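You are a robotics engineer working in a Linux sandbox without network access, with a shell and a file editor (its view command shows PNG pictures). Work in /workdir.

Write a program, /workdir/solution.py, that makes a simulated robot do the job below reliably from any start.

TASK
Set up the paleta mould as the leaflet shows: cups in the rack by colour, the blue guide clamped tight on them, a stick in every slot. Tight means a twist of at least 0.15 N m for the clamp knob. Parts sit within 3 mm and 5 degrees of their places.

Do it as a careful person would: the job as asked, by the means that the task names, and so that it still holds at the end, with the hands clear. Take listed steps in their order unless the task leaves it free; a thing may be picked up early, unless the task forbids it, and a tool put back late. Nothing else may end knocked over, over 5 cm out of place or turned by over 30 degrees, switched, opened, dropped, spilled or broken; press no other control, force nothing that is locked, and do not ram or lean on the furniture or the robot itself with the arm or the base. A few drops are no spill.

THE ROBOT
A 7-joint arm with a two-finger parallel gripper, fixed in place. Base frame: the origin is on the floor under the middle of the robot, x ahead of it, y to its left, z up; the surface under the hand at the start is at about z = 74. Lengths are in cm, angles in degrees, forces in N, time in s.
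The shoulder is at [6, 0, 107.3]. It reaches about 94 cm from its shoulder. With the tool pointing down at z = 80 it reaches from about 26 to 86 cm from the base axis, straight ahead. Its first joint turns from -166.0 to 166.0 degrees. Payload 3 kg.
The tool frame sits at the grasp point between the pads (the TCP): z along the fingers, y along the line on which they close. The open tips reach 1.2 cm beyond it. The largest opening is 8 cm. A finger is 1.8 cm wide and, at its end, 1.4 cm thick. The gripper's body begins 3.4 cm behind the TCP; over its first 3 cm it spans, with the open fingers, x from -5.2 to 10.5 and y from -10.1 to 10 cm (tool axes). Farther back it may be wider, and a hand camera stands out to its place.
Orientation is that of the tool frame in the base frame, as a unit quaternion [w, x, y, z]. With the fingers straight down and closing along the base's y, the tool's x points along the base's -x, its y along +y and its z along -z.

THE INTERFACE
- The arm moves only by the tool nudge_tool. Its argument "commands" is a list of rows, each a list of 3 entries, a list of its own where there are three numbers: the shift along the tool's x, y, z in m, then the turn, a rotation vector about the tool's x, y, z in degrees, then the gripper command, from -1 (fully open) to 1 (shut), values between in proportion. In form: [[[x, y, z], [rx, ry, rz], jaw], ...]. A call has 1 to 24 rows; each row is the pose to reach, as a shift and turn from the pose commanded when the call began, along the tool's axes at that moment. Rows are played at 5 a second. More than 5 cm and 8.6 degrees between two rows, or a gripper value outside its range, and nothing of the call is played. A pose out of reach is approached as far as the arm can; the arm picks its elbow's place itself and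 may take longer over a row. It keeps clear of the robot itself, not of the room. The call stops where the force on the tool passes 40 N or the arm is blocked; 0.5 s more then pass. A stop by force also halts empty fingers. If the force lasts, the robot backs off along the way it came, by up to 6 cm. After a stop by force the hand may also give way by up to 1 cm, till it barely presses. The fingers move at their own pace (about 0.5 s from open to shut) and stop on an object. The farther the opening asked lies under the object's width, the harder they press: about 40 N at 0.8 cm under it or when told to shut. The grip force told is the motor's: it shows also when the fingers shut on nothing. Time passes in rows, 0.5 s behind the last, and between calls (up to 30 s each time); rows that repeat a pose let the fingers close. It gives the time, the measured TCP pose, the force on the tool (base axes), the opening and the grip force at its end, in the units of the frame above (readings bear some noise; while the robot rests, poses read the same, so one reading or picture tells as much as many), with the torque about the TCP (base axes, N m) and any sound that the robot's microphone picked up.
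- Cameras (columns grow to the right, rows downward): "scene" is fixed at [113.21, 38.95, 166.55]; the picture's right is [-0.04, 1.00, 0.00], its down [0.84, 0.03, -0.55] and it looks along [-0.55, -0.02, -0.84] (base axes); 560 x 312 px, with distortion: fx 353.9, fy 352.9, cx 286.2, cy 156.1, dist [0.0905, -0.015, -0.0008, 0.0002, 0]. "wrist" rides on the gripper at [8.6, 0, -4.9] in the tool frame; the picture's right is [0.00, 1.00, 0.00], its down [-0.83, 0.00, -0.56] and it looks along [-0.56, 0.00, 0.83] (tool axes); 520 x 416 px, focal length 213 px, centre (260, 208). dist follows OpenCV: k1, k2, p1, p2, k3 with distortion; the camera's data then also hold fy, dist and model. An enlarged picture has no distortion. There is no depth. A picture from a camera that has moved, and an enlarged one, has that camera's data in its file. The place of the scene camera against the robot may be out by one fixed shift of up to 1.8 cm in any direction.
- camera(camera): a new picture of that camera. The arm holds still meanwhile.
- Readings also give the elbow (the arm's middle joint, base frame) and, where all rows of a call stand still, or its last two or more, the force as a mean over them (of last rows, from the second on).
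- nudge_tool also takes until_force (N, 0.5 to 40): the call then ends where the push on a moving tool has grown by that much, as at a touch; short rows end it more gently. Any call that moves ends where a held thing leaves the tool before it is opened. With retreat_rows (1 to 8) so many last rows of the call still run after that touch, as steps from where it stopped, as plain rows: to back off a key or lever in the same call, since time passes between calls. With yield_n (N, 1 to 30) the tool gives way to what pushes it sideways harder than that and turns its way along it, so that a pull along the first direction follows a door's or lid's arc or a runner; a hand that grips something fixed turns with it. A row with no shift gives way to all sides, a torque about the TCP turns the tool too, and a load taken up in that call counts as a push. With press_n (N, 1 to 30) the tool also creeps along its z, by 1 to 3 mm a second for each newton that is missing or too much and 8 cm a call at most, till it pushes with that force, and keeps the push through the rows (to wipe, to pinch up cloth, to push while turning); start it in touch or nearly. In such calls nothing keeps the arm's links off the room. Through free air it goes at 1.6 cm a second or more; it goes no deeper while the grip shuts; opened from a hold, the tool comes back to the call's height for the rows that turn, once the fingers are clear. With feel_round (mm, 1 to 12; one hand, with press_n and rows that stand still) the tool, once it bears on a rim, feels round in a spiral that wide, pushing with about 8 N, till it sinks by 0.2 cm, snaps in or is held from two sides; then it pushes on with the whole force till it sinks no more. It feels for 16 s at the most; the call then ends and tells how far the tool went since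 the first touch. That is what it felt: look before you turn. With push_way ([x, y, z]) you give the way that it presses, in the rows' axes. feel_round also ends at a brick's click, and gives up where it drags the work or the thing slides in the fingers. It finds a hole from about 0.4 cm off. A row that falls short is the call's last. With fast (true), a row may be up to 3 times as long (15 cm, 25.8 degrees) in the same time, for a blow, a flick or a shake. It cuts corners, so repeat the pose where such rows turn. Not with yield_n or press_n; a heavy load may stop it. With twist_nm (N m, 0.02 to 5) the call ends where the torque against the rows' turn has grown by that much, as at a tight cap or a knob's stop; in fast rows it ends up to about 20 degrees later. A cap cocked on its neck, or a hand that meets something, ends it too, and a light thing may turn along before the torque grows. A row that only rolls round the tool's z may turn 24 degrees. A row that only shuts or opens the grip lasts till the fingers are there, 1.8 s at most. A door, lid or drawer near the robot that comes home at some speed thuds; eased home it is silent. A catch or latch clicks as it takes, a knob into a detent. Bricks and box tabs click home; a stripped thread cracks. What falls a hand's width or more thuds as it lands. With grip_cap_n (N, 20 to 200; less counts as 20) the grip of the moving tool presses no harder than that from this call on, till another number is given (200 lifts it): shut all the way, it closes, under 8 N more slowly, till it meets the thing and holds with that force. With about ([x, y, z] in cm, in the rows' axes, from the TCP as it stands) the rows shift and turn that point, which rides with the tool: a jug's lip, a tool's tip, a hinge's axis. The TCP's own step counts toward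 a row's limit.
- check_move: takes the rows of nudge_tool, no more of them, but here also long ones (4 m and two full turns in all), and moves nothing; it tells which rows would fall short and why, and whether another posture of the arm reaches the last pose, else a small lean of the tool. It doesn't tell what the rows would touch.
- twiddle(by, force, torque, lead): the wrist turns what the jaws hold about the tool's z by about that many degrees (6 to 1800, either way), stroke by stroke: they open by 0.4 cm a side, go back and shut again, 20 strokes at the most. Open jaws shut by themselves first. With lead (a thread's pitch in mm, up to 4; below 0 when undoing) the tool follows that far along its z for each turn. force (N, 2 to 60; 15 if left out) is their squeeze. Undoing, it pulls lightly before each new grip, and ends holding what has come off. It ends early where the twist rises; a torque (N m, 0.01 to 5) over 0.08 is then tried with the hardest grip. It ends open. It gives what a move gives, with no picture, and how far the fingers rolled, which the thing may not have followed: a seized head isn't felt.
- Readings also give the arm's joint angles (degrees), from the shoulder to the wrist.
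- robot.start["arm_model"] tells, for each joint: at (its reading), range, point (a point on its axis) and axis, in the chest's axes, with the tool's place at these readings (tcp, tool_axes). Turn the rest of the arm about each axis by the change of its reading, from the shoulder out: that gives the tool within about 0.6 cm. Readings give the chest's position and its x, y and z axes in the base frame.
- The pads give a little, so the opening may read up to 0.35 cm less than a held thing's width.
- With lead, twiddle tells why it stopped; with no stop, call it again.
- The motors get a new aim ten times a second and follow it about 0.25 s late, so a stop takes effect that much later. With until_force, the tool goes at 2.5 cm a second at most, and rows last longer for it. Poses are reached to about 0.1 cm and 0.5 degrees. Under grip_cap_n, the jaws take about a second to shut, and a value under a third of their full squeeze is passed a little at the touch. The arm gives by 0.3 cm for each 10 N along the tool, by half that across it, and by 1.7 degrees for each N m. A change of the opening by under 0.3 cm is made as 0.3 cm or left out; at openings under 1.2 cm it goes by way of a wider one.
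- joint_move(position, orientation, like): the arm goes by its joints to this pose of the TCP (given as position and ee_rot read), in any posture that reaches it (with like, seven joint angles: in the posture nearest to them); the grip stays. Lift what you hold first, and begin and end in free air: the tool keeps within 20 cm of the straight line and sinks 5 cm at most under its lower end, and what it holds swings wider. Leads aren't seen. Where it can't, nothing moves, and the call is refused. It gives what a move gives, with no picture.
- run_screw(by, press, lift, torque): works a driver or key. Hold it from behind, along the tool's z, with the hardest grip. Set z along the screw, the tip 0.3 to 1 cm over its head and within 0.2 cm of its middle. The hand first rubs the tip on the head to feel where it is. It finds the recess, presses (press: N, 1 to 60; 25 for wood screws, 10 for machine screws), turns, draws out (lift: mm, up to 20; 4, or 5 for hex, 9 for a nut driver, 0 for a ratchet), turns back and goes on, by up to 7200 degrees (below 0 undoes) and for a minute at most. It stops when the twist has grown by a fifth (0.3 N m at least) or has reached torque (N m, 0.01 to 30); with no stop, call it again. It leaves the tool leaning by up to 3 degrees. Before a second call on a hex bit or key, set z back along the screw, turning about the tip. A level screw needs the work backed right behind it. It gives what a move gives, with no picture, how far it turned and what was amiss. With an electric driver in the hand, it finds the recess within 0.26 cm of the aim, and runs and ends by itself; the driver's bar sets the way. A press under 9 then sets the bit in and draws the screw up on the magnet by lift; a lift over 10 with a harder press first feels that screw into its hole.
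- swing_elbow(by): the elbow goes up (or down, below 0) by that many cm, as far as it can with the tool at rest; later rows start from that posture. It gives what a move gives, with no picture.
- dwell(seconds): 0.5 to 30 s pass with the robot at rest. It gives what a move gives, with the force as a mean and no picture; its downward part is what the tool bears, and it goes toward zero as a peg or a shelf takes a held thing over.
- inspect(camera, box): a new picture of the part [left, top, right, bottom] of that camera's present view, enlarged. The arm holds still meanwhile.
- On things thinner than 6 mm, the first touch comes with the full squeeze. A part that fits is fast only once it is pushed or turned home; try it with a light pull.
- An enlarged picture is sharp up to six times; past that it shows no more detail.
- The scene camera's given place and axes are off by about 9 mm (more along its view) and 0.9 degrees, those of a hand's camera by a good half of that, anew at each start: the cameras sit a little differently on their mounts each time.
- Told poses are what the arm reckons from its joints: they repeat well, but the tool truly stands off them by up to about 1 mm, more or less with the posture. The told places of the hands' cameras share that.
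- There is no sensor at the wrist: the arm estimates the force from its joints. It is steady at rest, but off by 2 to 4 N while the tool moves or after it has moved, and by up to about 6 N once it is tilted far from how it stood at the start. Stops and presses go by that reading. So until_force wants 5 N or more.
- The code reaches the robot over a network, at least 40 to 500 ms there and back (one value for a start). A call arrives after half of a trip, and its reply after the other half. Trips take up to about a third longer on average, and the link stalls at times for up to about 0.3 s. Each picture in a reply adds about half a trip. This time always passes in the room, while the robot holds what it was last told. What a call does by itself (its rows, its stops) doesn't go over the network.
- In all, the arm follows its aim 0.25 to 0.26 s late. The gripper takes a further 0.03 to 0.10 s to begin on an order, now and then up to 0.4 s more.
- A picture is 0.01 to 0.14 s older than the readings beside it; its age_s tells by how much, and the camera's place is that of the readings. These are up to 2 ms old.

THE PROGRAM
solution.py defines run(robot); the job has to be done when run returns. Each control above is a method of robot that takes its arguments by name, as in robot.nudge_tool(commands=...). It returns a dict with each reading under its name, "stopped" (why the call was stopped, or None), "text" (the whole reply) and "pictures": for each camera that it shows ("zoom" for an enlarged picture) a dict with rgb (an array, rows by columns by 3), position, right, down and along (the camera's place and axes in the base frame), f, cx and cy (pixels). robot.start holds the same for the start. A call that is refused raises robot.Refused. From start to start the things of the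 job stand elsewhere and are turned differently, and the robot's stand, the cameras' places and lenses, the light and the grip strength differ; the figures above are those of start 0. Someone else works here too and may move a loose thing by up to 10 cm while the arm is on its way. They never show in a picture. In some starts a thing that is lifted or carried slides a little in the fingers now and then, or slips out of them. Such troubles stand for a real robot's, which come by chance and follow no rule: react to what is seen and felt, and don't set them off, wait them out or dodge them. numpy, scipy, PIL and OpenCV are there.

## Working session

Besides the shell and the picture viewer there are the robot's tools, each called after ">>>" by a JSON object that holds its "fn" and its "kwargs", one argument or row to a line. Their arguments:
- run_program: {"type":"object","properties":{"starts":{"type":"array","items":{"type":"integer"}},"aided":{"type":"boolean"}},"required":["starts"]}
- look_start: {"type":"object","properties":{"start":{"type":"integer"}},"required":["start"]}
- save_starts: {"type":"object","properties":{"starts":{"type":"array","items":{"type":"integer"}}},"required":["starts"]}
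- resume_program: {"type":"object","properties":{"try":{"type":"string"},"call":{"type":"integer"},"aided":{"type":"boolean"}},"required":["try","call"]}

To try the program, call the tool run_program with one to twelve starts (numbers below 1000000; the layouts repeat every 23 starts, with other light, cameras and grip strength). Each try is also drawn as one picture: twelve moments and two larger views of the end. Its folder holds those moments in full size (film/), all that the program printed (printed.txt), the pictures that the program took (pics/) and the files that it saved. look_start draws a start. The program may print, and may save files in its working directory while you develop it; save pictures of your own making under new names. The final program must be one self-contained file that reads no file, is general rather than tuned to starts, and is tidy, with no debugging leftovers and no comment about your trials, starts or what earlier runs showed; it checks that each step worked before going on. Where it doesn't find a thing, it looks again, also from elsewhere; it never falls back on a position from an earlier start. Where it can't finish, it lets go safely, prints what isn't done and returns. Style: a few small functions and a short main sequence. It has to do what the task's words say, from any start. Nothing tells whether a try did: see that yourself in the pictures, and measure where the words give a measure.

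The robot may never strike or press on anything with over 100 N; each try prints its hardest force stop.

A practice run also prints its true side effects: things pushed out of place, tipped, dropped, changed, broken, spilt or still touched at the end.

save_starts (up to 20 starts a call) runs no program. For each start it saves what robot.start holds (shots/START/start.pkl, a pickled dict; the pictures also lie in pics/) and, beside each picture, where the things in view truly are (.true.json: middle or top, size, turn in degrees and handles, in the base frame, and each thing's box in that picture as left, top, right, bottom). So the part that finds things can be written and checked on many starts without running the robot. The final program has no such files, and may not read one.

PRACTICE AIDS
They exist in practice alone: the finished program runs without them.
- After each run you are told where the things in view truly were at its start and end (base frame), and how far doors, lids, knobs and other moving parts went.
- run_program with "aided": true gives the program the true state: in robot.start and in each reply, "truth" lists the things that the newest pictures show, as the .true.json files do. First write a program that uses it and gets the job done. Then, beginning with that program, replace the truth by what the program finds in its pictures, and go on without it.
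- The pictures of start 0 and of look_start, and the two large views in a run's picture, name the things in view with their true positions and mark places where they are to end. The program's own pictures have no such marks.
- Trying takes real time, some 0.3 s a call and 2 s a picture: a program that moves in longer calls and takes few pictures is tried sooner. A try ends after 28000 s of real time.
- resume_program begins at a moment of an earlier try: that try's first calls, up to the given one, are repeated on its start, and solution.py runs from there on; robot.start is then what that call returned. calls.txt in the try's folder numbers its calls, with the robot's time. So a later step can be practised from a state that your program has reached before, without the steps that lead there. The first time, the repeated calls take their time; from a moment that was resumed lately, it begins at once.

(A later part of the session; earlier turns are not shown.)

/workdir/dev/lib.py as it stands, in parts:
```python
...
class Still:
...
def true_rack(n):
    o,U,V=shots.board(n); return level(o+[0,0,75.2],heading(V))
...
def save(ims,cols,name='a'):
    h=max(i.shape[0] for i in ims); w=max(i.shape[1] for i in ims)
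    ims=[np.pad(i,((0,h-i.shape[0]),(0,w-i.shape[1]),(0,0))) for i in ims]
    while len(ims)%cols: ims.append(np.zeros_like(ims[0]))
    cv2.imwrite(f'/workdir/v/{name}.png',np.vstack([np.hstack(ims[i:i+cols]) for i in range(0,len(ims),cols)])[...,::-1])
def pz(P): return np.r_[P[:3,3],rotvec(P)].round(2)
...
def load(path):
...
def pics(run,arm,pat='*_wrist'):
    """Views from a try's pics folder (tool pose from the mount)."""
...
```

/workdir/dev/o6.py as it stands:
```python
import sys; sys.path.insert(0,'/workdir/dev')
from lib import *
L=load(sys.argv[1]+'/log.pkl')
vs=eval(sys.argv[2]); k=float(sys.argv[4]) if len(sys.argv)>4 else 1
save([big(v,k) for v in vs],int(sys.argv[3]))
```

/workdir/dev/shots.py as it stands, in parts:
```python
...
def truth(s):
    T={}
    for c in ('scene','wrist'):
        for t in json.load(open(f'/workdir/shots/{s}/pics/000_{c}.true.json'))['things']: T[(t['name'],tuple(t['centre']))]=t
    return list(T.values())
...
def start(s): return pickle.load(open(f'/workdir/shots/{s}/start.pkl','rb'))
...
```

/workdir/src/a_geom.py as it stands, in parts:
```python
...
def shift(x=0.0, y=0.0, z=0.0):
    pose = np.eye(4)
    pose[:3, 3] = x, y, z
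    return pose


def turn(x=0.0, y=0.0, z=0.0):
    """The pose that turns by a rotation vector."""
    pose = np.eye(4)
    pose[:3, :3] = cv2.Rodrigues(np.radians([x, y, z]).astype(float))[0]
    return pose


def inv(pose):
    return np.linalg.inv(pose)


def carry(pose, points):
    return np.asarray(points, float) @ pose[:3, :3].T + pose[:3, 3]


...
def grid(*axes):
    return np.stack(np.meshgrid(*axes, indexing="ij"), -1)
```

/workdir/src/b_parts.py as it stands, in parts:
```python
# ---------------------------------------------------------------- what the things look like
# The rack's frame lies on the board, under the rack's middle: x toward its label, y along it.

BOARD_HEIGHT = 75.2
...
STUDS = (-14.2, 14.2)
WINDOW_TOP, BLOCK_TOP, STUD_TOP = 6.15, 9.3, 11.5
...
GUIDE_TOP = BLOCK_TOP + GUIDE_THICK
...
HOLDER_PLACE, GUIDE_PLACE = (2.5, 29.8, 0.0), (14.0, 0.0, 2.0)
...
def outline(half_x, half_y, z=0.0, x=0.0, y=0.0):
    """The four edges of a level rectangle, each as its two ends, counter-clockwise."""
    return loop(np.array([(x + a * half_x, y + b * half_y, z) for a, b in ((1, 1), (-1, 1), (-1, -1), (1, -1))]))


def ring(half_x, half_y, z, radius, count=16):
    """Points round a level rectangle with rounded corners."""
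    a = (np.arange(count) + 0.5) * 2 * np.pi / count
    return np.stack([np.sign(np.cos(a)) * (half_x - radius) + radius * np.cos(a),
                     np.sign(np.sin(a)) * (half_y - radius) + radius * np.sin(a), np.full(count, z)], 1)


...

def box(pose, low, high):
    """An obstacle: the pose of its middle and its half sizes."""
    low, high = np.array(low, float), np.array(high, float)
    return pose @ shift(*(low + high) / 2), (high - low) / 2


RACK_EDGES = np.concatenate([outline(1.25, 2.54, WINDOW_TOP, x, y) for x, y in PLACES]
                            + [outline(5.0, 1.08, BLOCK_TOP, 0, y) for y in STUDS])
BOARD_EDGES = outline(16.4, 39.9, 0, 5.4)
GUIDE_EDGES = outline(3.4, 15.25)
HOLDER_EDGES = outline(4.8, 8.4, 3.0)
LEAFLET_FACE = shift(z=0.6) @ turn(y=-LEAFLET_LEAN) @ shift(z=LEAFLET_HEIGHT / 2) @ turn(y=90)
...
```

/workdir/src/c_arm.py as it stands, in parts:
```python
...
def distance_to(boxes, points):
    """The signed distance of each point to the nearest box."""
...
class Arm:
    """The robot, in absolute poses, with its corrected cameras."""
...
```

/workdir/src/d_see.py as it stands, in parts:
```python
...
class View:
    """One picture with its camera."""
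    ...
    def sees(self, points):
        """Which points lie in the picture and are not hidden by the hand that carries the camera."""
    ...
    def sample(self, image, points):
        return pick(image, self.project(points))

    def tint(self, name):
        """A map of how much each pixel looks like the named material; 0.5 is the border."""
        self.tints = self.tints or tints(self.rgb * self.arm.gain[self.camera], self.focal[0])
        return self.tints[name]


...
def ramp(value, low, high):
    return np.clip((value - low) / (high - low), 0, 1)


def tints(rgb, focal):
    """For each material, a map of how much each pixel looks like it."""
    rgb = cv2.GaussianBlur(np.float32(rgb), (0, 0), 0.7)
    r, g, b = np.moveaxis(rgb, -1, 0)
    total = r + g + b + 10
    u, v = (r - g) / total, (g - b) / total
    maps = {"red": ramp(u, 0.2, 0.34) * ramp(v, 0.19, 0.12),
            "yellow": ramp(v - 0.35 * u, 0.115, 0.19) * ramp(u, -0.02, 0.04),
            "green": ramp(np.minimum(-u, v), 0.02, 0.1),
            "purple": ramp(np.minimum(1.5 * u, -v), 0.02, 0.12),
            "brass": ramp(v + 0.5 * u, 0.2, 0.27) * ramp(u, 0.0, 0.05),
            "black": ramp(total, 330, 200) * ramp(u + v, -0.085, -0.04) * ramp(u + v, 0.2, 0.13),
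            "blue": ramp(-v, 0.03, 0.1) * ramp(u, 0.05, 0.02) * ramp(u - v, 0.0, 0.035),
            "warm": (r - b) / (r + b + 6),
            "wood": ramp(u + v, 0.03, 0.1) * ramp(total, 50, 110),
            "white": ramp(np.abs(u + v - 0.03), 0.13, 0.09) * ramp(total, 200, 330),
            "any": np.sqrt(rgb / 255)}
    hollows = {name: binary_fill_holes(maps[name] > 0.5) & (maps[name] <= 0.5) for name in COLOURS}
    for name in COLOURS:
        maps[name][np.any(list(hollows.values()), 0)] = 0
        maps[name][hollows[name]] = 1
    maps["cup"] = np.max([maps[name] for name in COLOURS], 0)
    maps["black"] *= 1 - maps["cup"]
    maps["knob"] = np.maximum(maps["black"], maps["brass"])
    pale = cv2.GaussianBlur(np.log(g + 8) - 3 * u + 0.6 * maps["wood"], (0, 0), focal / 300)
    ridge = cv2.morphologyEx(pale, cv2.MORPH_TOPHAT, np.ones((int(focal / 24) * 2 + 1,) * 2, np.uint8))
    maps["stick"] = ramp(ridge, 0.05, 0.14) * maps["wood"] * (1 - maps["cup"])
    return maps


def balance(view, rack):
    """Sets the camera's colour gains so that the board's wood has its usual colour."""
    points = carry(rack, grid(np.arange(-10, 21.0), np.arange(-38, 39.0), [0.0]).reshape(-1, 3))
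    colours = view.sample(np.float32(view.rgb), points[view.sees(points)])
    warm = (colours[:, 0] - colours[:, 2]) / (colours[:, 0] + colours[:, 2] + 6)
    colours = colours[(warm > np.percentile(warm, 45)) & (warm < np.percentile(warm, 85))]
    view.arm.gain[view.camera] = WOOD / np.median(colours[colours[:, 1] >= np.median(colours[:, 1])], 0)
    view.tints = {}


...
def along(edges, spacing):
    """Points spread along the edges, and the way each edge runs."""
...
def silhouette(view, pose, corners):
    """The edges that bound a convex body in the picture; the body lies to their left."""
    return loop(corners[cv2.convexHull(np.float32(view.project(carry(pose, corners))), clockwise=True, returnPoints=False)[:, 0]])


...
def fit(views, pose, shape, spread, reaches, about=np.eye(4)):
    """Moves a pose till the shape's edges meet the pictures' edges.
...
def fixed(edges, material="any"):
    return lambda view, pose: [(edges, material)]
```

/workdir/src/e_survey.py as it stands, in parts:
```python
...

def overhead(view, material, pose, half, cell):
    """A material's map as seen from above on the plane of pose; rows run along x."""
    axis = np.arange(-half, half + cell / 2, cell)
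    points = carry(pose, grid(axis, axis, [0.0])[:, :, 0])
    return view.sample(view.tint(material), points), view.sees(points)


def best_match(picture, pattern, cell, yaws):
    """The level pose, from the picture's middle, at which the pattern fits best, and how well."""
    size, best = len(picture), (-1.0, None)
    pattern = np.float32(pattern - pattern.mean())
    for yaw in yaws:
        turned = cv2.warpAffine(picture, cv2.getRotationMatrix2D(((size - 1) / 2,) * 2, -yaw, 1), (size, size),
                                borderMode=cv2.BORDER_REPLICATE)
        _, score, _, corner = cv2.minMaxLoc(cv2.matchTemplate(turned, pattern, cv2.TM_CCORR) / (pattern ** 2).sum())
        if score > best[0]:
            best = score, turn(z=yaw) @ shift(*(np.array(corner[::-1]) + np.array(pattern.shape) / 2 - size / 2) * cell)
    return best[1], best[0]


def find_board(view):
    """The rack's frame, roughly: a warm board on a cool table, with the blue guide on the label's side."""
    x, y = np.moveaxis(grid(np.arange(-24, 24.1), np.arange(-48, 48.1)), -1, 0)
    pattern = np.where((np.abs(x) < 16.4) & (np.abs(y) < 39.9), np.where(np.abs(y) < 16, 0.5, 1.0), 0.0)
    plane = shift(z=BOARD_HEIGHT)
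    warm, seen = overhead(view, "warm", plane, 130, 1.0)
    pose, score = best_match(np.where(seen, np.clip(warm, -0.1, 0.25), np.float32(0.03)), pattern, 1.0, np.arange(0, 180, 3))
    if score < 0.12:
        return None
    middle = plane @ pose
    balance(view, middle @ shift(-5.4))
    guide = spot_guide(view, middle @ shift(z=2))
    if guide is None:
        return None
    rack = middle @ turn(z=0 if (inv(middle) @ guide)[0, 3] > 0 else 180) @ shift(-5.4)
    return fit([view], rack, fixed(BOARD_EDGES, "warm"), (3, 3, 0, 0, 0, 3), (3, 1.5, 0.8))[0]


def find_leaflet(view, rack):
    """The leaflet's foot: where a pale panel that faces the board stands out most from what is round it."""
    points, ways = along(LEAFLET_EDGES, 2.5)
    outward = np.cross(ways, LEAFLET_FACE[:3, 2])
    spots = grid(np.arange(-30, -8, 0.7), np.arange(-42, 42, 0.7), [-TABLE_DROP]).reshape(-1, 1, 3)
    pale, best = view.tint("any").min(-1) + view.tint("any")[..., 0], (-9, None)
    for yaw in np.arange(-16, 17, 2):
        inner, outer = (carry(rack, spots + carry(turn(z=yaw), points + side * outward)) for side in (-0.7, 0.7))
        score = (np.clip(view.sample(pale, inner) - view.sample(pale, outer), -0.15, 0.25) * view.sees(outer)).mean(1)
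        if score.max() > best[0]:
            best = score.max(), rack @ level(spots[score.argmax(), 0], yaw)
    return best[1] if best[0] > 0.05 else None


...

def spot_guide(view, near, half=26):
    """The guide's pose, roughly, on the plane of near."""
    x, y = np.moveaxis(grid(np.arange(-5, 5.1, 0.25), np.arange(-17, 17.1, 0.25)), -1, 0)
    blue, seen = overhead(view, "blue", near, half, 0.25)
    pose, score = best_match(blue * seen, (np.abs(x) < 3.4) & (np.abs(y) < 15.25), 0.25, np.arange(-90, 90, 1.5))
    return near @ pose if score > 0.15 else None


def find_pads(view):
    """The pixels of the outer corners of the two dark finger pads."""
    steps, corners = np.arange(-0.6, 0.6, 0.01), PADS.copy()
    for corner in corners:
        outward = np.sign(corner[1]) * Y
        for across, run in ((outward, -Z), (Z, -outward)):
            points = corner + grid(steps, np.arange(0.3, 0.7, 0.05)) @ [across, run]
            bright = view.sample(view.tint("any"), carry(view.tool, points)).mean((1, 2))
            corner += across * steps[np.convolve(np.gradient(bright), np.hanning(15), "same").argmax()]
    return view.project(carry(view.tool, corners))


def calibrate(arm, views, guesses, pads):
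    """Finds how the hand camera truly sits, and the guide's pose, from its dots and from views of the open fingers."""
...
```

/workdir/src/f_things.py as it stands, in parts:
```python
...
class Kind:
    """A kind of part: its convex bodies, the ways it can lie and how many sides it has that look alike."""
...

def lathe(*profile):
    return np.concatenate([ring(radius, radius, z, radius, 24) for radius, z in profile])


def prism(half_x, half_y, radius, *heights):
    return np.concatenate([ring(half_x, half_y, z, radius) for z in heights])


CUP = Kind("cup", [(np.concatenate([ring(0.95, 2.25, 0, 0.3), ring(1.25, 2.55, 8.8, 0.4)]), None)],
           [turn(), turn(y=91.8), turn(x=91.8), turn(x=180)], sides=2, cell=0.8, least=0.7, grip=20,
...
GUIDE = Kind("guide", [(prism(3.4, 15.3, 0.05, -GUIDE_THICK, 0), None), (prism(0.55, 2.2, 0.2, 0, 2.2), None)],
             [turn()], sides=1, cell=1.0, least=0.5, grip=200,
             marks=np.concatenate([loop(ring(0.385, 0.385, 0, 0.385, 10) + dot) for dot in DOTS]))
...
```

```bash
cd /workdir; grep -n "knob" runs/021_start2/out.txt | cut -c1-220 | tail -12; tail -3 runs/021_start2/out.txt | cut -c1-200; cat runs/021_start2/printed.txt | head; grep -h "seek knob" runs/021_start*/out.txt | head -20; python3 - <<'E'
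import sys; sys.path.insert(0,'dev')
import shots, numpy as np
for s in range(43):
    k=[(t['centre'],t['tilt'],round(float(np.hypot(t['centre'][0]-6,t['centre'][1])),1)) for t in shots.truth(s) if 'knob' in t['name']]
    if k: print(s,k)
E
```

```text
709:[536] load knob 0.78 0.46 [-0.04 -0.09  0.06 -0.9   0.21  0.03] 2.68
716:[541] load knob 0.79 0.44 [ 0.07  0.13 -0.06  2.23 -0.76 -0.03] 2.68
723:[546] load knob 0.77 0.44 [-0.04 -0.12  0.06 -2.14  0.48  0.04] 2.68
730:[551] load knob 0.78 0.44 [ 0.04  0.1  -0.05  1.73 -0.5  -0.02] 2.68
737:[556] load knob 0.8 0.5 [-0.03 -0.1   0.06 -1.8   0.44  0.05] 2.68
744:[561] load knob 0.76 0.42 [-0.04 -0.1   0.05 -1.97  0.7   0.03] 2.68
755:[570] knob height 0.44 0.26
759:[573] knob height 0.32 0.17
763:[576] knob height -0.01 0.16
775:[587] seek knob 0.84 [23.31 34.7   0.14 -0.47 90.    0.47] [0.35 0.45 0.42 0.59 0.84 0.84 0.43 0.74 0.56 0.56 0.5  0.55 0.53 0.28]
784:    install(bench, knob, bench.rack @ shift(0, y, STUD_TOP - 0.75), seat_knob)
788:<run_path>.Trouble: the knob is out of reach
    raise Trouble(f"the {thing.name} is out of reach")
<run_path>.Trouble: the knob is out of reach

EXC Trouble('the knob is out of reach')
[30] seek knob 0.78 [  16.56   20.8    -0.05   -0.     -0.   -101.41] [0.59 0.66 0.74 0.6  0.78 0.56 0.56 0.55 0.76 0.51 0.7  0.53 0.66 0.75]
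[30] seek knob 0.74 [  12.6    37.1     1.41  102.44   39.89 -102.44] [0.53 0.66 0.51 0.55 0.73 0.55 0.51 0.48 0.73 0.7  0.74 0.73 0.74 0.38]
[330] seek knob 0.88 [ 16.56  20.87   0.02  -0.    -0.   -95.78] [0.68 0.65 0.72 0.66 0.74 0.65 0.71 0.79 0.68 0.75 0.79 0.77 0.88 0.35]
[372] seek knob 0.87 [ 11.63  36.27   0.03   0.     0.   -86.13] [0.66 0.65 0.69 0.8  0.67 0.66 0.68 0.79 0.75 0.78 0.68 0.78 0.87 0.34]
[30] seek knob 0.72 [ 18.05  21.61  -0.05   0.     0.   -37.1 ] [0.57 0.62 0.54 0.64 0.52 0.72 0.52 0.52 0.69 0.63 0.7  0.66 0.3  0.69]
[30] seek knob 0.64 [ 23.25  35.17   0.19  10.55  89.55 -10.55] [0.54 0.37 0.55 0.64 0.35 0.64 0.64 0.38 0.54 0.63 0.57 0.57 0.54]
[523] seek knob 0.83 [ 18.07  21.41   0.01   0.     0.   -43.96] [0.74 0.65 0.61 0.69 0.63 0.63 0.7  0.66 0.78 0.72 0.83 0.78 0.75 0.31]
[587] seek knob 0.84 [23.31 34.7   0.14 -0.47 90.    0.47] [0.35 0.45 0.42 0.59 0.84 0.84 0.43 0.74 0.56 0.56 0.5  0.55 0.53 0.28]
[35] seek knob 0.73 [  11.43   27.65    1.37  111.84   27.52 -111.84] [0.71 0.54 0.66 0.71 0.73 0.71 0.6  0.48 0.47 0.54 0.58 0.62 0.54 0.68]
[35] seek knob 0.76 [ 13.87  36.98  -0.01   0.     0.   -44.07] [0.54 0.66 0.71 0.71 0.48 0.47 0.54 0.68 0.49 0.76 0.53 0.7  0.71 0.38]
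[32] seek knob 0.77 [14.59 38.13 -0.01  0.    0.   -1.  ] [0.77 0.56 0.5  0.54 0.72 0.64 0.53 0.5  0.53 0.69 0.72 0.37 0.7  0.54]
[32] seek knob 0.78 [23.46 14.69 -1.22  0.    0.   -0.74] [0.54 0.78 0.53 0.53 0.5  0.77 0.52 0.51 0.59 0.39 0.76 0.77 0.75 0.77]
[37] seek knob 0.74 [18.66 31.9  -0.05  0.    0.   -0.66] [0.74 0.59 0.71 0.67 0.63 0.36 0.46 0.52 0.71 0.51 0.45 0.45 0.71 0.68]
[37] seek knob 0.69 [ 12.67  41.18   0.15 -73.67  66.35  73.67] [0.69 0.59 0.51 0.69 0.55 0.48 0.52 0.47 0.5  0.62 0.4  0.52 0.51 0.66]
[251] seek knob 0.86 [18.74 31.87  0.    0.    0.    0.3 ] [0.73 0.64 0.65 0.62 0.69 0.67 0.71 0.75 0.64 0.86 0.77 0.79 0.34 0.78]
[36] seek knob 0.79 [10.77 19.19 -0.04  0.    0.    0.72] [0.6  0.65 0.66 0.69 0.55 0.59 0.55 0.56 0.57 0.73 0.71 0.73 0.79 0.56]
[36] seek knob 0.81 [21.84  5.48 -0.02  0.    0.    2.15] [0.56 0.56 0.56 0.81 0.56 0.55 0.58 0.42 0.8  0.66 0.74 0.8  0.75 0.8 ]
[256] seek knob 0.84 [10.7  19.31  0.02  0.    0.   -0.08] [0.62 0.63 0.66 0.65 0.74 0.74 0.71 0.61 0.65 0.84 0.6  0.74 0.72 0.34]
[341] seek knob 0.91 [-19.9   43.96  -1.19   0.     0.     8.85] [0.71 0.73 0.66 0.7  0.73 0.65 0.75 0.77 0.66 0.79 0.8  0.77 0.91 0.38]
[383] seek knob 0.9 [21.77  5.65 -0.    0.    0.    8.66] [0.66 0.65 0.66 0.69 0.69 0.65 0.72 0.72 0.76 0.81 0.76 0.9  0.39 0.81]
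14 [([12.2, 80.8, 75.3], 90, 81.0), ([-13.8, 73.4, 76.2], 0, 76.0)]
```

```bash
cd /workdir; cat > dev/o21.py <<'E'
import sys; sys.path.insert(0,'/workdir/dev')
from lib import *
for s in range(23):
    arm=Arm(Still(s)); v=View(arm,'scene',arm.robot.start['pictures']['scene'])
    rough=find_board(v); rack=true_rack(s)
    if rough is None: print(s,None); continue
    b,seen=overhead(v,'black',rough@shift(10,25,1.0),28,0.25)
    b=cv2.GaussianBlur(b*seen,(0,0),3)
    pk=np.argwhere((b==cv2.dilate(b,np.ones((15,15))))&(b>0.3))
    out=[]
    for p in pk[np.argsort(-b[tuple(pk.T)])]:
        q=np.r_[p*.25-28+[10,25],0]
        if -8<q[0]<30 and -2<q[1]<48:
            w=carry(rack,q); out.append((q[:2].round(0).tolist(),round(float(np.hypot(w[0]-6,w[1])),1),round(float(b[tuple(p)]),2)))
    print(s,out[:3])
E
python3 dev/o21.py
```

```text
0 [([18.0, 34.0], 84.0, 0.8), ([24.0, 8.0], 82.0, 0.62), ([-1.0, 14.0], 59.6, 0.42)]
1 [([22.0, 7.0], 73.3, 0.78), ([21.0, 16.0], 75.0, 0.71)]
2 [([-0.0, 16.0], 59.3, 0.77), ([23.0, 33.0], 86.9, 0.75), ([18.0, 23.0], 78.2, 0.69)]
3 [([10.0, 28.0], 72.2, 0.73), ([13.0, 38.0], 79.7, 0.66), ([0.0, 14.0], 59.0, 0.59)]
4 [([14.0, 40.0], 70.8, 0.86), ([-2.0, 15.0], 49.1, 0.75), ([23.0, 14.0], 74.0, 0.72)]
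5 [([18.0, 31.0], 79.6, 0.75), ([12.0, 40.0], 80.1, 0.51), ([-0.0, 12.0], 55.1, 0.49)]
6 [([-1.0, 14.0], 53.2, 0.79), ([10.0, 20.0], 65.4, 0.71), ([22.0, 5.0], 73.2, 0.51)]
7 [([21.0, 23.0], 73.6, 0.9), ([21.0, 31.0], 76.3, 0.89), ([3.0, 12.0], 54.6, 0.55)]
8 [([-2.0, 15.0], 63.9, 0.75), ([25.0, 7.0], 88.6, 0.54), ([4.0, 12.0], 68.5, 0.45)]
9 [([12.0, 41.0], 84.9, 0.76), ([20.0, 33.0], 87.5, 0.67), ([0.0, 14.0], 62.3, 0.62)]
10 [([11.0, 36.0], 76.9, 0.77), ([16.0, 20.0], 75.7, 0.74), ([0.0, 14.0], 58.6, 0.71)]
11 [([23.0, 20.0], 83.8, 0.78), ([1.0, 12.0], 60.6, 0.74)]
12 [([23.0, 28.0], 82.6, 0.82), ([20.0, 22.0], 76.9, 0.76)]
13 [([20.0, 12.0], 84.5, 0.82), ([18.0, 21.0], 84.5, 0.68)]
14 [([16.0, 22.0], 74.6, 0.7), ([-0.0, 18.0], 58.1, 0.58)]
15 [([19.0, 19.0], 78.1, 0.74), ([12.0, 26.0], 73.6, 0.73)]
16 [([16.0, 30.0], 79.2, 0.82), ([16.0, 21.0], 76.0, 0.75), ([-2.0, 17.0], 57.5, 0.66)]
17 [([23.0, 12.0], 80.5, 0.89), ([12.0, 24.0], 70.9, 0.79), ([-3.0, 16.0], 55.3, 0.74)]
18 [([20.0, 38.0], 84.1, 0.82), ([0.0, 14.0], 58.8, 0.74), ([-5.0, 16.0], 53.5, 0.46)]
19 [([21.0, 24.0], 73.0, 0.82), ([0.0, 13.0], 51.0, 0.75)]
20 [([15.0, 40.0], 80.1, 0.8), ([1.0, 12.0], 59.1, 0.72), ([26.0, 24.0], 85.0, 0.43)]
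21 [([10.0, 38.0], 79.1, 0.85), ([-0.0, 12.0], 59.6, 0.69), ([24.0, 25.0], 86.0, 0.59)]
22 [([10.0, 30.0], 63.5, 0.44)]
```

```bash
cd /workdir; grep -h "seated" runs/021_start{2,6,10}/out.txt | cut -c1-100; grep -h "TROUBLE" runs/021_start*/out.txt | cut -c1-130 | awk '{$1="";print}' | cut -d'[' -f1 | sort | uniq -c; grep -h "knob height\|twiddle" runs/021_start{6,10}/out.txt | cut -c1-140 | head -24
```

```text
[77] seated red cup 0.83 [-0.04 -0.06 -0.1   0.32  0.12  0.12]
[124] seated purple cup 0.94 [-0.15  0.02 -0.08  0.57 -0.16  0.22]
[149] seated green cup 0.92 [ 0.04  0.08 -0.1   0.05  0.22  0.15]
[230] seated purple cup 0.87 [ 0.08 -0.02 -0.05  0.11  0.31  0.01]
[287] seated green cup 0.93 [-0.08 -0.16 -0.08 -0.05 -0.22  0.24]
[345] seated yellow cup 0.91 [-0.05 -0.2  -0.05 -0.14 -0.28  0.01]
[388] seated yellow cup 0.96 [ 0.12 -0.01 -0.11  0.52 -0.13 -0.26]
[487] seated red cup 0.83 [-0.03 -0.15 -0.09 -0.15 -0.19  0.04]
[513] seated guide 0.66 [-0.03 -0.01  0.02 -0.05 -0.48  0.05]
[59] seated green cup 0.93 [-0.05 -0.02 -0.12 -0.14  0.33 -0.02]
[83] seated purple cup 0.98 [ 0.07  0.05 -0.09  0.01 -0.38  0.81]
[106] seated red cup 0.82 [-0.02  0.05 -0.15  0.36 -0.2  -0.01]
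[128] seated yellow cup 0.89 [ 0.01  0.   -0.1  -0.09 -0.09  0.01]
[153] seated green cup 0.98 [ 0.02 -0.05 -0.12 -0.28 -0.18 -0.12]
[175] seated red cup 0.81 [ 0.01 -0.08 -0.15 -0.38  0.05  0.04]
[199] seated yellow cup 0.83 [-0.02  0.01 -0.1  -0.11  0.19  0.04]
[223] seated purple cup 0.99 [-0.03  0.09 -0.13  0.12  0.15 -0.08]
[246] seated guide 0.66 [-0.06 -0.09 -0.03  0.2  -0.58  0.04]
[53] seated yellow cup 0.85 [-0.09 -0.08 -0.12 -0.05  0.57  0.18]
[76] seated purple cup 0.93 [ 0.08  0.05 -0.11  0.04 -0.26  0.27]
[103] seated green cup 0.92 [-0.02  0.01 -0.12 -0.01  0.18  0.06]
[127] seated red cup 0.83 [-0.02  0.19 -0.14  0.27  0.13  0.06]
[170] seated yellow cup 0.96 [-0.11  0.08 -0.1   0.04  0.22 -0.16]
[197] seated purple cup 0.86 [-0.04  0.08 -0.1  -0.01  0.28  0.01]
[248] seated red cup 0.95 [ 0.06 -0.07 -0.05 -0.43 -0.32  0.15]
[297] seated green cup 0.98 [-0.04  0.09 -0.15  0.28  0.36  0.26]
[320] seated guide 0.66 [ 0.    0.11 -0.01  0.2  -0.3   0.09]
      1  TROUBLE a move was stopped: stopped in row 4: the held thing left the tool; the commanded pose is now the measured one 
      1  TROUBLE the fingers met something at the stick 
      1  TROUBLE the green cup is not in the hand 
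      1  TROUBLE the knob would not go into its place 
      1  TROUBLE the purple cup would not go into its place 
[365] twiddle None 1040.0 [  -0.05    0.07    2.04 -128.98 -124.88   -0.2 ] [ 41.9  23.3 -51.7 132.1  31.7  37.1 118.5]
[367] knob height 0.31 0.35
[368] twiddle None 900.0 [  -0.07    0.04    1.91 -130.78 -123.28   -0.38] [ 43.5  24.4 -53.3 132.1  33.5  37.4 118.8]
[370] knob height 0.08 0.28
[371] twiddle the twist at the wrist rose to the torque asked for 248.0 [ -0.09   0.     1.91 -92.38 154.14   0.27] [ 10.5  15.1 -21.2 133.8
[373] knob height 0.1 0.37
[404] twiddle None 1040.0 [ -0.05   0.05   2.07 174.16  44.93  -0.61] [ 70.   26.4 -49.8 127.5  31.9  39.6 119. ]
[406] knob height 0.35 0.37
[407] twiddle None 900.0 [  -0.03    0.05    1.86 -173.29  -44.14    0.62] [ 69.   26.7 -49.1 126.9  33.   40.6 118.3]
[409] knob height 0.08 0.35
[410] twiddle the twist at the wrist rose to the torque asked for 234.0 [  -0.09    0.06    1.78   23.9  -177.96   -0.18] [ 32.   17.6 -12.2
[412] knob height 0.01 0.33
[350] twiddle None 1020.0 [  0.02   0.04   2.15  -0.81 179.95  -0.17] [ 80.7  22.7  -4.8 119.3   3.   38.2 118.6]
[352] knob height 0.37 0.34
[353] twiddle None 900.0 [   0.04    0.03    1.96   -0.16 -179.94    1.2 ] [ 80.5  23.1  -4.7 118.8   3.7  38.9 118.6]
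[355] knob height 0.14 0.32
[356] twiddle the twist at the wrist rose to the torque asked for 245.0 [  0.06   0.02   1.84 175.98 -36.06   0.04] [ 49.2  25.9  27.1 118.7
[358] knob height 0.03 0.35
[399] twiddle None 1000.0 [  0.01  -0.07   2.14  17.44 178.88   0.49] [ 90.7  23.1  13.5 119.6  -9.1  37.9 106.5]
[401] knob height 0.35 0.37
[402] twiddle None 900.0 [  0.03  -0.08   1.96  17.73 178.14  -0.74] [ 87.3  24.   17.1 118.8 -12.4  39.4 109. ]
[404] knob height 0.11 0.35
[405] twiddle the twist at the wrist rose to the torque asked for 260.0 [ -0.06  -0.18   1.94 159.6  -82.47   1.38] [ 63.9  30.3  41.4 117.8
[407] knob height -0.01 0.13
```

```bash
cd /workdir; for r in 021_start6 021_start10 016_start1 018_start1; do grep -h "sight stick" runs/$r/out.txt | head -2 | cut -c1-170; done; grep -h "twiddle\|knob height" runs/01[5-9]_start1/out.txt | cut -c1-200 | head -20; cat runs/021_start6/printed.txt | head -30; grep -n "twiddle" runs/021_start6/calls.txt | cut -c1-400 | head -4
```

```text
[439] sight stick 0.92 [-0.09 -0.07  0.    0.    0.    0.  ] 0.6 [-0.    0.08 -0.    0.37  0.23  0.08] tip [0.13 0.13 1.98]
[442] sight stick 0.88 [-0.08 -0.1   0.    0.    0.   -0.  ] 0.51 [ 0.04 -0.03  0.   -0.17 -0.35  0.03] tip [-0.05 -0.    0.79]
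[435] sight stick 0.75 [-0.06  0.25  0.    0.    0.    0.04] 0.49 [-0.01 -0.19  0.   -0.97 -0.18 -0.01] tip [-0.02 -0.4   2.04]
[438] sight stick 0.75 [-0.06  0.26  0.    0.    0.    0.03] 0.48 [-0.02 -0.   -0.   -0.01  0.06  0.  ] tip [0.01 0.03 0.8 ]
[342] sight stick 0.91 [-0.2  -0.09  0.    0.    0.   -0.04] 0.71 [-0.02  2.06  0.19 10.8   0.34 -0.04] tip [0.06 2.15 2.11]
[345] sight stick 0.92 [-0.21 -0.1   0.    0.    0.    0.  ] 0.61 [ 0.02 -0.99  0.04 -5.05 -0.12 -0.01] tip [ 0.09 -0.97  0.92]
[271] twiddle None 1040.0 [  -0.02    0.07    2.06 -167.34  -66.18   -0.54] [ 41.7  22.9 -51.4 132.4  31.   36.6 118.8]
[273] knob height 0.44 0.33
[274] twiddle None 1080.0 [ -0.16   0.02   1.76 167.57  65.28  -0.51] [ 42.9  24.2 -52.6 132.2  32.1  37.3 118.8]
[276] knob height 0.17 0.38
[277] twiddle the twist at the wrist rose to the torque asked for 63.0 [ -0.12   0.01   1.78  60.95 169.11  -0.13] [ 20.8  16.7 -31.1 133.6  15.5  32.8  32.4]
[279] knob height 0.04 0.23
[309] twiddle None 1040.0 [ -0.01   0.04   2.02 166.68  66.65   0.26] [ 70.3  26.2 -49.8 128.   32.1  38.6 119.1]
[311] knob height 0.42 0.45
[312] twiddle None 900.0 [  -0.06    0.03    1.8  -167.45  -64.71    0.26] [ 70.3  26.9 -50.1 127.5  33.6  39.8 119. ]
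[314] knob height 0.18 0.43
[315] twiddle the twist at the wrist rose to the torque asked for 264.0 [   0.02    0.09    1.8    13.59 -179.16   -0.25] [ 31.3  17.5 -11.4 129.    6.4  34.3  -8.6]
[317] knob height 0.03 0.41
365:365 696.8 s twiddle
368:368 758.7 s twiddle
371:371 795.5 s twiddle
404:404 910.3 s twiddle
```

```bash
cd /workdir; python3 dev/o6.py runs/021_start6 "L['placed'][:4]+L['knobs'][:2]" 3 0.6
```

```text
(no output)
```

View /workdir/v/a.png

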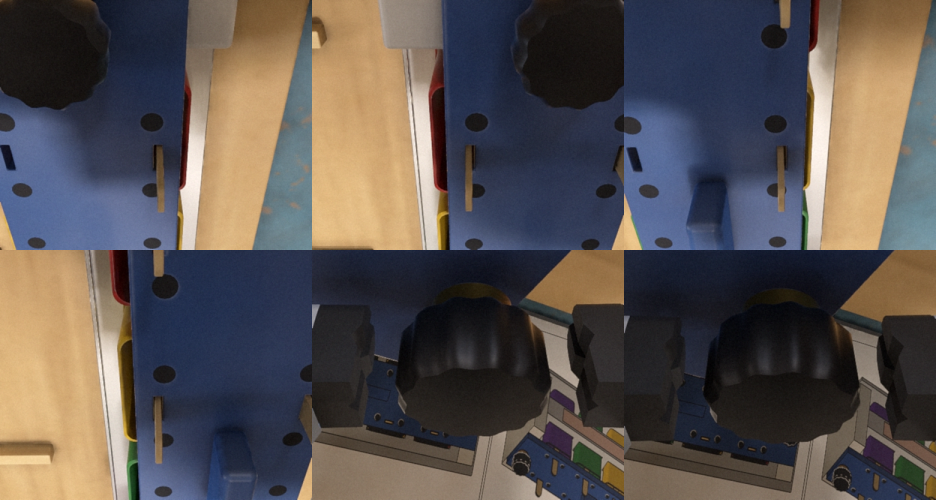

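```bash
cd /workdir; cp -r src src_old1; python3 - <<'E'
import re
def sub(f,a,b,n=1):
    s=open(f).read(); assert s.count(a)>=1,(f,a); open(f,'w').write(s.replace(a,b) if n==0 else s.replace(a,b,n))
B='src/b_parts.py'
sub(B,"# The rack's frame lies on the board, under the rack's middle: x toward its label, y along it.",
"# The rack's frame lies on the board, under the rack's middle: x toward its label, y along it.\n# The board's frame is that of a rack in its usual place.")
sub(B,"def box(pose, low, high):",'''def lathe(*profile):
    return np.concatenate([ring(radius, radius, z, radius, 24) for radius, z in profile])


def prism(half_x, half_y, radius, *heights):
    return np.concatenate([ring(half_x, half_y, z, radius) for z in heights])


def box(pose, low, high):''')
sub(B,"GUIDE_EDGES = outline(3.4, 15.25)\n","")
sub(B,"HOLDER_EDGES =","STUD = lathe((0.3, BLOCK_TOP), (0.3, STUD_TOP - 0.1), (0.2, STUD_TOP))\nHOLDER_EDGES =")
sub('src/d_see.py','''    maps["black"] *= 1 - maps["cup"]
''','''    maps["cover"] = np.maximum(maps["cup"], maps["blue"])
    maps["black"] *= 1 - maps["cup"]
''')
S='src/e_survey.py'
s=open(S).read()
a=s.index('def overhead('); b=s.index('def best_match(')
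s=s[:a]+'''def overhead(pose, half, cell):
    """A square grid of points on the plane of pose; rows run along x."""
    axis = np.arange(-half, half + cell / 2, cell)
    return carry(pose, grid(axis, axis, [0.0])[:, :, 0])


'''+s[b:]
s=s.replace('''def find_board(view):''','''def spot(views, material, near, size, half, yaws, boxes=()):
    """Where on the plane of near, clear of the boxes, a rectangle of the material stands out best, and how well."""
    cell, margin = 0.25, min(size) / 4 + 0.5
    points = overhead(near, half, cell)
    seen = [view.sees(points) for view in views]
    shown = sum(view.sample(view.tint(material), points) * mask for view, mask in zip(views, seen))
    picture = np.float32(shown / np.maximum(sum(seen), min(len(views), 2)))
    picture[picture > 0] *= distance_to(boxes, points[picture > 0]) > 0.5
    spots = grid(*[np.arange(-count, count + 1) * cell for count in ((np.array(size) / 2 + margin) // cell)])
    pose, score = best_match(picture, ramp((np.array(size) / 2 - np.abs(spots)).min(-1), -cell / 2, cell / 2), cell, yaws)
    return near @ pose, score


def find_board(view):''')
s=s.replace('''    warm, seen = overhead(view, "warm", plane, 130, 1.0)
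    pose, score = best_match(np.where(seen, np.clip(warm, -0.1, 0.25), np.float32(0.03)), pattern, 1.0, np.arange(0, 180, 3))
''','''    points = overhead(plane, 130, 1.0)
    warm = np.where(view.sees(points), np.clip(view.sample(view.tint("warm"), points), -0.1, 0.25), np.float32(0.03))
    pose, score = best_match(warm, pattern, 1.0, np.arange(0, 180, 3))
''')
s=s.replace('''"""The rack's frame, roughly: a warm''','''"""The board's frame, roughly: a warm''')
s=s.replace('''    rack = middle @ turn(z=0 if''','''    board = middle @ turn(z=0 if''').replace("fit([view], rack, fixed(BOARD_EDGES","fit([view], board, fixed(BOARD_EDGES")
s=s.replace("def find_leaflet(view, rack):","def find_leaflet(view, board):").replace("(carry(rack, spots +","(carry(board, spots +").replace("score.max(), rack @ level","score.max(), board @ level")
a=s.index('def spot_guide('); b=s.index('def find_pads(')
s=s[:a]+'''def spot_guide(view, near):
    """The guide's pose, roughly, on the plane of near."""
    pose, score = spot([view], "blue", near, (6.8, 30.5), 30, np.arange(-90, 90, 1.5))
    return pose if score > 0.15 else None


'''+s[b:]
s+='''

def rack_shape(view, pose):
    """The edges of the rack's windows, end blocks and studs that neither a cup nor the guide covers."""
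    points, ways = along(RACK_EDGES, 0.6)
    bare = view.sample(cv2.dilate(view.tint("cover"), np.ones((7, 7))), carry(pose, points)) < 0.5
    pieces = np.stack([points - 0.3 * ways, points + 0.3 * ways], 1)[bare]
    return [(pieces, "any")] + [(silhouette(view, pose, STUD + y * Y), "any") for y in STUDS]


def covered_rack_shape(view, pose):
    """The dots of the guide on the rack."""
    return [(GUIDE.marks + GUIDE_TOP * Z, "dark")]


def find_rack(views, near):
    """The pose of the open rack within 15 cm of near, and the share of its edges that was found."""
    top, _ = spot(views, "white", near @ shift(z=WINDOW_TOP), (10.4, 30.6), 32, np.arange(-60, 60, 1.5))
    guesses = [top @ shift(x, y, -WINDOW_TOP) for x in (-0.8, 0, 0.8) for y in (-1.6, -0.8, 0, 0.8, 1.6)]
    return max((fit(views, guess, rack_shape, (1, 1, 0, 0, 0, 2), (0.8, 0.5, 0.3, 0.15, 0.1)) for guess in guesses),
               key=lambda found: found[1])
'''
open(S,'w').write(s)
sub('src/d_see.py','def balance(view, rack):','def balance(view, board):'); sub('src/d_see.py','carry(rack, grid(np.arange(-10, 21.0)','carry(board, grid(np.arange(-10, 21.0)')
F='src/f_things.py'
s=open(F).read()
a=s.index('def lathe('); b=s.index('CUP = Kind(')
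open(F,'w').write(s[:a]+s[b:])
E
cat > dev/o22.py <<'E'
import sys,re,os; sys.path.insert(0,'/workdir/dev')
from lib import *
import time
for run in sorted(glob.glob('runs/0*')):
    if not os.path.exists(run+'/log.pkl'): continue
    L=load(run+'/log.pkl')
    if 'dotted' not in L or 'tool' not in L['dotted'][0].__dict__: continue
    g=calibrate(L['arm'],L['dotted'],[L['guide']]*len(L['dotted']),L['wide'])
    rack,sh=fit(L['close'], g @ inv(shift(*GUIDE_PLACE)), fixed(RACK_EDGES), (1, 1, 0, 0, 0, 1), (0.6, 0.3, 0.15, 0.1))
    t=time.time()
    board,bs=fit(L['wide'],rack@shift(1.5,-1.5)@turn(z=1),fixed(BOARD_EDGES,'warm'),(2,2,0,0,0,2),(3,1.5,.8,.4,.2))
    top,sc=spot(L['wide'][:4],'white',rack@shift(3,-4,WINDOW_TOP),(10.4,30.6),32,np.arange(-60,60,1.5))
    r2,s2=find_rack(L['wide'][:4],rack@shift(3,-4)@turn(z=10))
    print(run,round(sh,2),'board',pz(inv(rack)@board)[[0,1,5]],round(bs,2),'spot',pz(inv(rack)@top)[[0,1,5]],round(sc,2),'rack',pz(inv(rack)@r2)[[0,1,5]],round(s2,2),round(time.time()-t,1))
E
python3 dev/o22.py
```

```text
Traceback (most recent call last):
  File "/workdir/dev/o22.py", line 6, in <module>
    L=load(run+'/log.pkl')
  File "/workdir/dev/lib.py", line 24, in load
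    arm=A(); arm.skew=L['skew']; arm.gain=L['gain']; arm.mounts=L['mounts']
                      ~^^^^^^^^
TypeError: list indices must be integers or slices, not str
```

```bash
cd /workdir; sed -i "s#sorted(glob.glob('runs/0\*'))#sorted(glob.glob('runs/01[2-9]*')+glob.glob('runs/02*'))#" dev/o22.py; python3 dev/o22.py
```

```text
runs/012_start1 0.86 board [-0.03 -0.12 -0.03] 0.57 spot [ 0.   2.5 -0. ] 0.68 rack [0.01 0.   0.01] 0.79 1.1
runs/012_start2 0.81 board [ 0.03 -0.25 -0.06] 0.5 spot [ 0.    2.75 -0.  ] 0.66 rack [0.   1.16 0.06] 0.46 1.1
runs/021_start10 0.74 board [-0.01 -0.2   0.03] 0.42 spot [ 0.25  6.75 -0.  ] 0.66 rack [-0.01  6.2   0.14] 0.45 1.0
runs/021_start2 0.83 board [ 0.   -0.24 -0.08] 0.49 spot [ 0.    2.75 -0.  ] 0.66 rack [-0.    1.15  0.06] 0.46 1.1
runs/021_start6 0.77 board [ 0.05 -0.16  0.01] 0.49 spot [0.  2.5 0. ] 0.67 rack [-0.    1.22 -0.02] 0.43 1.1
```

```bash
cd /workdir; cat > dev/o23.py <<'E'
import sys,re,os; sys.path.insert(0,'/workdir/dev')
from lib import *
ims=[]
for run in ['012_start1','021_start10','021_start2','021_start6']:
    L=load('runs/'+run+'/log.pkl')
    g=calibrate(L['arm'],L['dotted'],[L['guide']]*len(L['dotted']),L['wide']); rack=g@inv(shift(*GUIDE_PLACE))
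    pts=overhead(rack@shift(z=WINDOW_TOP),30,.25); V=L['wide'][:4]
    seen=[v.sees(pts) for v in V]; n=np.maximum(sum(seen),2)
    ims.append(np.uint8(sum(v.sample(np.float32(v.rgb),pts)*m[...,None] for v,m in zip(V,seen))/n[...,None]))
    ims.append(np.uint8(255*np.dstack([sum(v.sample(v.tint('white'),pts)*m for v,m in zip(V,seen))/n]*3)))
save(ims,4)
E
python3 dev/o23.py
```

```text
(no output)
```

View /workdir/v/a.png

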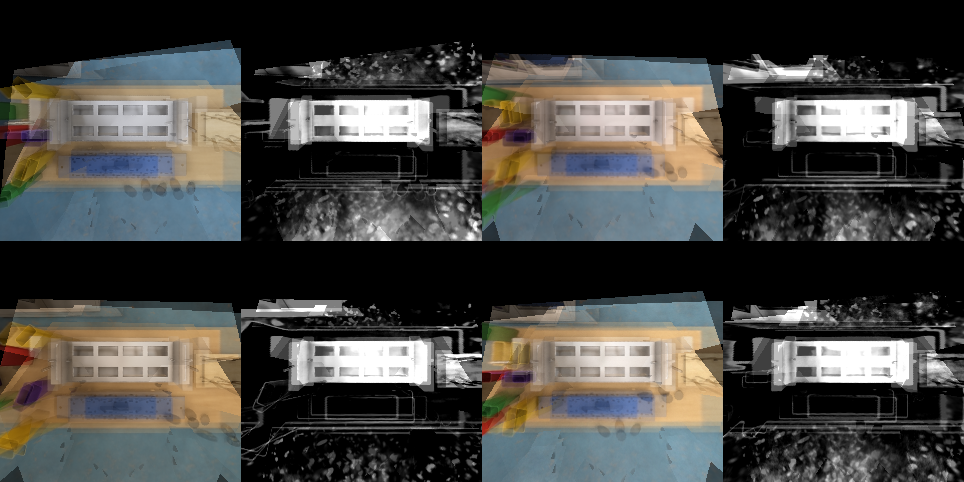

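```bash
cd /workdir; python3 - <<'E'
def sub(f,a,b):
    s=open(f).read(); assert a in s,(f,a); open(f,'w').write(s.replace(a,b,1))
sub('src/e_survey.py',"for x in (-0.8, 0, 0.8) for y in (-1.6, -0.8, 0, 0.8, 1.6)]","for x in (-0.3, 0.3) for y in np.arange(-8, 8.1, 0.8)]")
E
python3 dev/o22.py
cat > dev/o18.py <<'E'
import sys,re; sys.path.insert(0,'/workdir/dev')
from lib import *
ims=[]
R=(0.6,0.4,0.25,0.15,0.1); S=(0.3,0.3,0,0,0,0.5)
for run in ['021_start2','021_start6','021_start10']:
    L=load(f'runs/{run}/log.pkl')
    g=calibrate(L['arm'],L['dotted'],[L['guide']]*len(L['dotted']),L['wide'])
    rack,sh=fit(L['close'], g @ inv(shift(*GUIDE_PLACE)), fixed(RACK_EDGES), (1, 1, 0, 0, 0, 1), (0.6, 0.3, 0.15, 0.1))
    last=None
    for v in pics(run,L['arm']):
        p=carry(inv(rack),v.tool[:3,3])
        mode='cup' if abs(p[0])<4 and abs(p[0])>1.5 and abs(p[1])<11 and 17.5<p[2]<19.5 else 'guide' if abs(p[0])<1 and abs(p[1])<1 and 23<p[2]<26 else 'knob' if abs(p[0])<1.5 and abs(abs(p[1])-14.2)<1.5 and 14.3<p[2]<15.4 else None
        if not mode or (last is not None and np.linalg.norm(p-last)<1): continue
        last=p; shape=covered_rack_shape if mode=='knob' else rack_shape
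        r=[]
        for d in (shift(),shift(.3,-.3),shift(-.3,.3)@turn(z=1)):
            pose,sh=fit([v],rack@d,shape,S,R)
            r+=[*pz(inv(rack)@pose)[[0,1,5]],sh]
        w=[fit([v],rack@d,shape,S,R)[1] for d in (shift(2,3),shift(0,2),shift(-1.5,0),shift(0,6.2),shift(4,-7)@turn(z=10))]
        print(run[9:],v.name[:3],mode,np.array(r),np.array(w))
E
python3 dev/o18.py
```

```text
runs/012_start1 0.86 board [-0.03 -0.12 -0.03] 0.57 spot [ 0.   2.5 -0. ] 0.68 rack [0.01 0.   0.01] 0.79 2.7
runs/012_start2 0.81 board [ 0.03 -0.25 -0.06] 0.5 spot [ 0.    2.75 -0.  ] 0.66 rack [ 0.   -0.01  0.06] 0.81 2.5
runs/021_start10 0.74 board [-0.01 -0.2   0.03] 0.42 spot [ 0.25  6.75 -0.  ] 0.66 rack [ 0.01 -0.02  0.06] 0.74 2.2
runs/021_start2 0.83 board [ 0.   -0.24 -0.08] 0.49 spot [ 0.    2.75 -0.  ] 0.66 rack [-0.   -0.01  0.05] 0.81 2.4
runs/021_start6 0.77 board [ 0.05 -0.16  0.01] 0.49 spot [0.  2.5 0. ] 0.67 rack [ 0.   -0.01  0.03] 0.76 2.3
2 054 cup [-0.01 -0.05  0.02  0.56 -0.01 -0.05  0.01  0.56 -0.04 -0.05  0.19  0.58] [0.18 0.32 0.38 0.45 0.13]
2 110 cup [-0.03 -0.03  0.02  0.79 -0.03 -0.03  0.02  0.79 -0.03 -0.03  0.09  0.79] [0.25 0.51 0.35 0.7  0.15]
2 165 cup [-0.01 -0.05 -0.04  0.74 -0.01 -0.05 -0.05  0.74 -0.02 -0.05  0.16  0.78] [0.25 0.52 0.42 0.64 0.12]
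2 255 cup [-0.03 -0.01 -0.19  0.8  -0.03 -0.01 -0.19  0.79 -0.03 -0.01 -0.14  0.81] [0.15 0.41 0.42 0.39 0.23]
2 290 cup [-0.02 -0.06 -0.03  0.8  -0.02 -0.06 -0.04  0.79 -0.03 -0.06  0.13  0.79] [0.23 0.6  0.33 0.67 0.17]
2 353 cup [ 0.   -0.03  0.04  0.87  0.   -0.03  0.04  0.87 -0.01 -0.03  0.15  0.88] [0.28 0.51 0.46 0.51 0.11]
2 414 cup [ 0.    0.01 -0.05  0.68 -0.    0.01 -0.04  0.67 -0.01  0.32  0.07  0.61] [0.12 0.61 0.21 0.41 0.16]
2 502 cup [-0.02 -0.07  0.15  0.47  0.11 -0.05 -0.56  0.45 -0.08 -0.07  0.4   0.45] [0.22 0.3  0.31 0.33 0.12]
2 547 guide [ 0.03 -0.03  0.03  0.86  0.03 -0.03  0.03  0.85  0.02 -0.02  0.09  0.86] [0.35 0.41 0.5  0.21 0.15]
2 585 knob [ 0.01 -0.06 -0.01  0.87  0.01 -0.06 -0.06  0.89 -0.04 -0.04  0.4   0.84] [0.08 0.22 0.24 0.81 0.1 ]
6 062 cup [-0.05 -0.03  0.06  0.77 -0.05 -0.03  0.06  0.77 -0.05 -0.03  0.14  0.77] [0.25 0.5  0.3  0.64 0.14]
6 092 cup [-0.04 -0.07 -0.02  0.81 -0.04 -0.07 -0.01  0.81 -0.04 -0.07  0.04  0.81] [0.23 0.53 0.35 0.69 0.16]
6 119 cup [-0.   -0.01 -0.05  0.63 -0.   -0.01 -0.05  0.64 -0.02 -0.01  0.14  0.64] [0.16 0.37 0.43 0.28 0.12]
6 144 cup [-0.02 -0.03  0.02  0.55 -0.02 -0.03  0.02  0.55 -0.07 -0.03  0.46  0.53] [0.18 0.35 0.38 0.32 0.12]
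6 172 cup [-0.01 -0.06  0.03  0.62 -0.01 -0.09  0.03  0.66 -0.06 -0.03  1.19  0.62] [0.19 0.48 0.25 0.51 0.12]
6 196 cup [-0.09 -0.05  0.19  0.6  -0.09 -0.05  0.16  0.61 -0.11 -0.05  0.27  0.6 ] [0.23 0.28 0.37 0.29 0.13]
6 222 cup [-0.06 -0.02  0.17  0.57 -0.04 -0.02  0.09  0.62 -0.07 -0.02  0.24  0.58] [0.18 0.44 0.33 0.34 0.13]
6 248 cup [-0.05 -0.16 -0.23  0.63 -0.05 -0.16 -0.22  0.63 -0.08 -0.08  1.4   0.54] [0.09 0.33 0.24 0.32 0.16]
6 271 guide [ 0.   -0.06 -0.04  0.56  0.   -0.06 -0.04  0.56  0.   -0.05  0.    0.57] [0.23 0.23 0.37 0.2  0.15]
6 307 knob [-0.11 -0.07  0.06  0.78  0.39 -0.28 -0.25  0.24 -0.14 -0.07  0.5   0.73] [0.09 0.14 0.19 0.67 0.1 ]
6 443 knob [-0.13 -0.18 -0.1   1.   -0.13 -0.18 -0.09  0.98 -0.1  -0.18  0.18  0.9 ] [0.1  0.06 0.14 0.62 0.06]
10 055 cup [ 0.   -0.02  0.29  0.57  0.01 -0.02  0.28  0.57 -0.01 -0.02  0.41  0.58] [0.22 0.31 0.32 0.37 0.15]
10 083 cup [ 0.03 -0.06 -0.1   0.74  0.03 -0.06 -0.11  0.75  0.03 -0.06  0.05  0.77] [0.21 0.46 0.33 0.67 0.15]
10 115 cup [ 0.01 -0.05  0.09  0.79  0.02 -0.05  0.07  0.79  0.01 -0.04  0.2   0.78] [0.23 0.55 0.33 0.61 0.11]
10 142 cup [-0.02  0.04  0.32  0.53 -0.01  0.04  0.31  0.53 -0.04  0.04  0.5   0.53] [0.16 0.3  0.36 0.26 0.07]
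10 169 cup [-0.01 -0.02  0.07  0.71 -0.01 -0.02  0.08  0.74 -0.   -0.01  0.16  0.73] [0.16 0.47 0.33 0.67 0.13]
10 220 cup [-0.03 -0.   -0.14  0.7  -0.02 -0.   -0.08  0.7   0.01 -0.    0.04  0.7 ] [0.15 0.35 0.4  0.31 0.16]
10 275 cup [-0.03  0.03  0.25  0.61 -0.03  0.02  0.25  0.6  -0.04  0.02  0.49  0.63] [0.14 0.44 0.3  0.24 0.11]
10 328 cup [ 0.04 -0.03 -0.16  0.61  0.04 -0.03 -0.18  0.61 -0.13  0.03  1.46  0.38] [0.34 0.46 0.16 0.54 0.1 ]
10 351 guide [ 0.02 -0.01 -0.04  0.69  0.03 -0.01 -0.05  0.69  0.02 -0.01  0.    0.72] [0.3  0.35 0.56 0.19 0.11]
10 385 knob [0.08 0.11 0.02 0.73 0.09 0.11 0.01 0.75 0.03 0.12 0.55 0.71] [0.08 0.23 0.15 0.79 0.09]
10 433 knob [ 0.08  0.04 -0.05  0.91  0.09  0.04 -0.02  0.89  0.13  0.05  0.4   0.83] [0.04 0.18 0.12 0.58 0.03]
```

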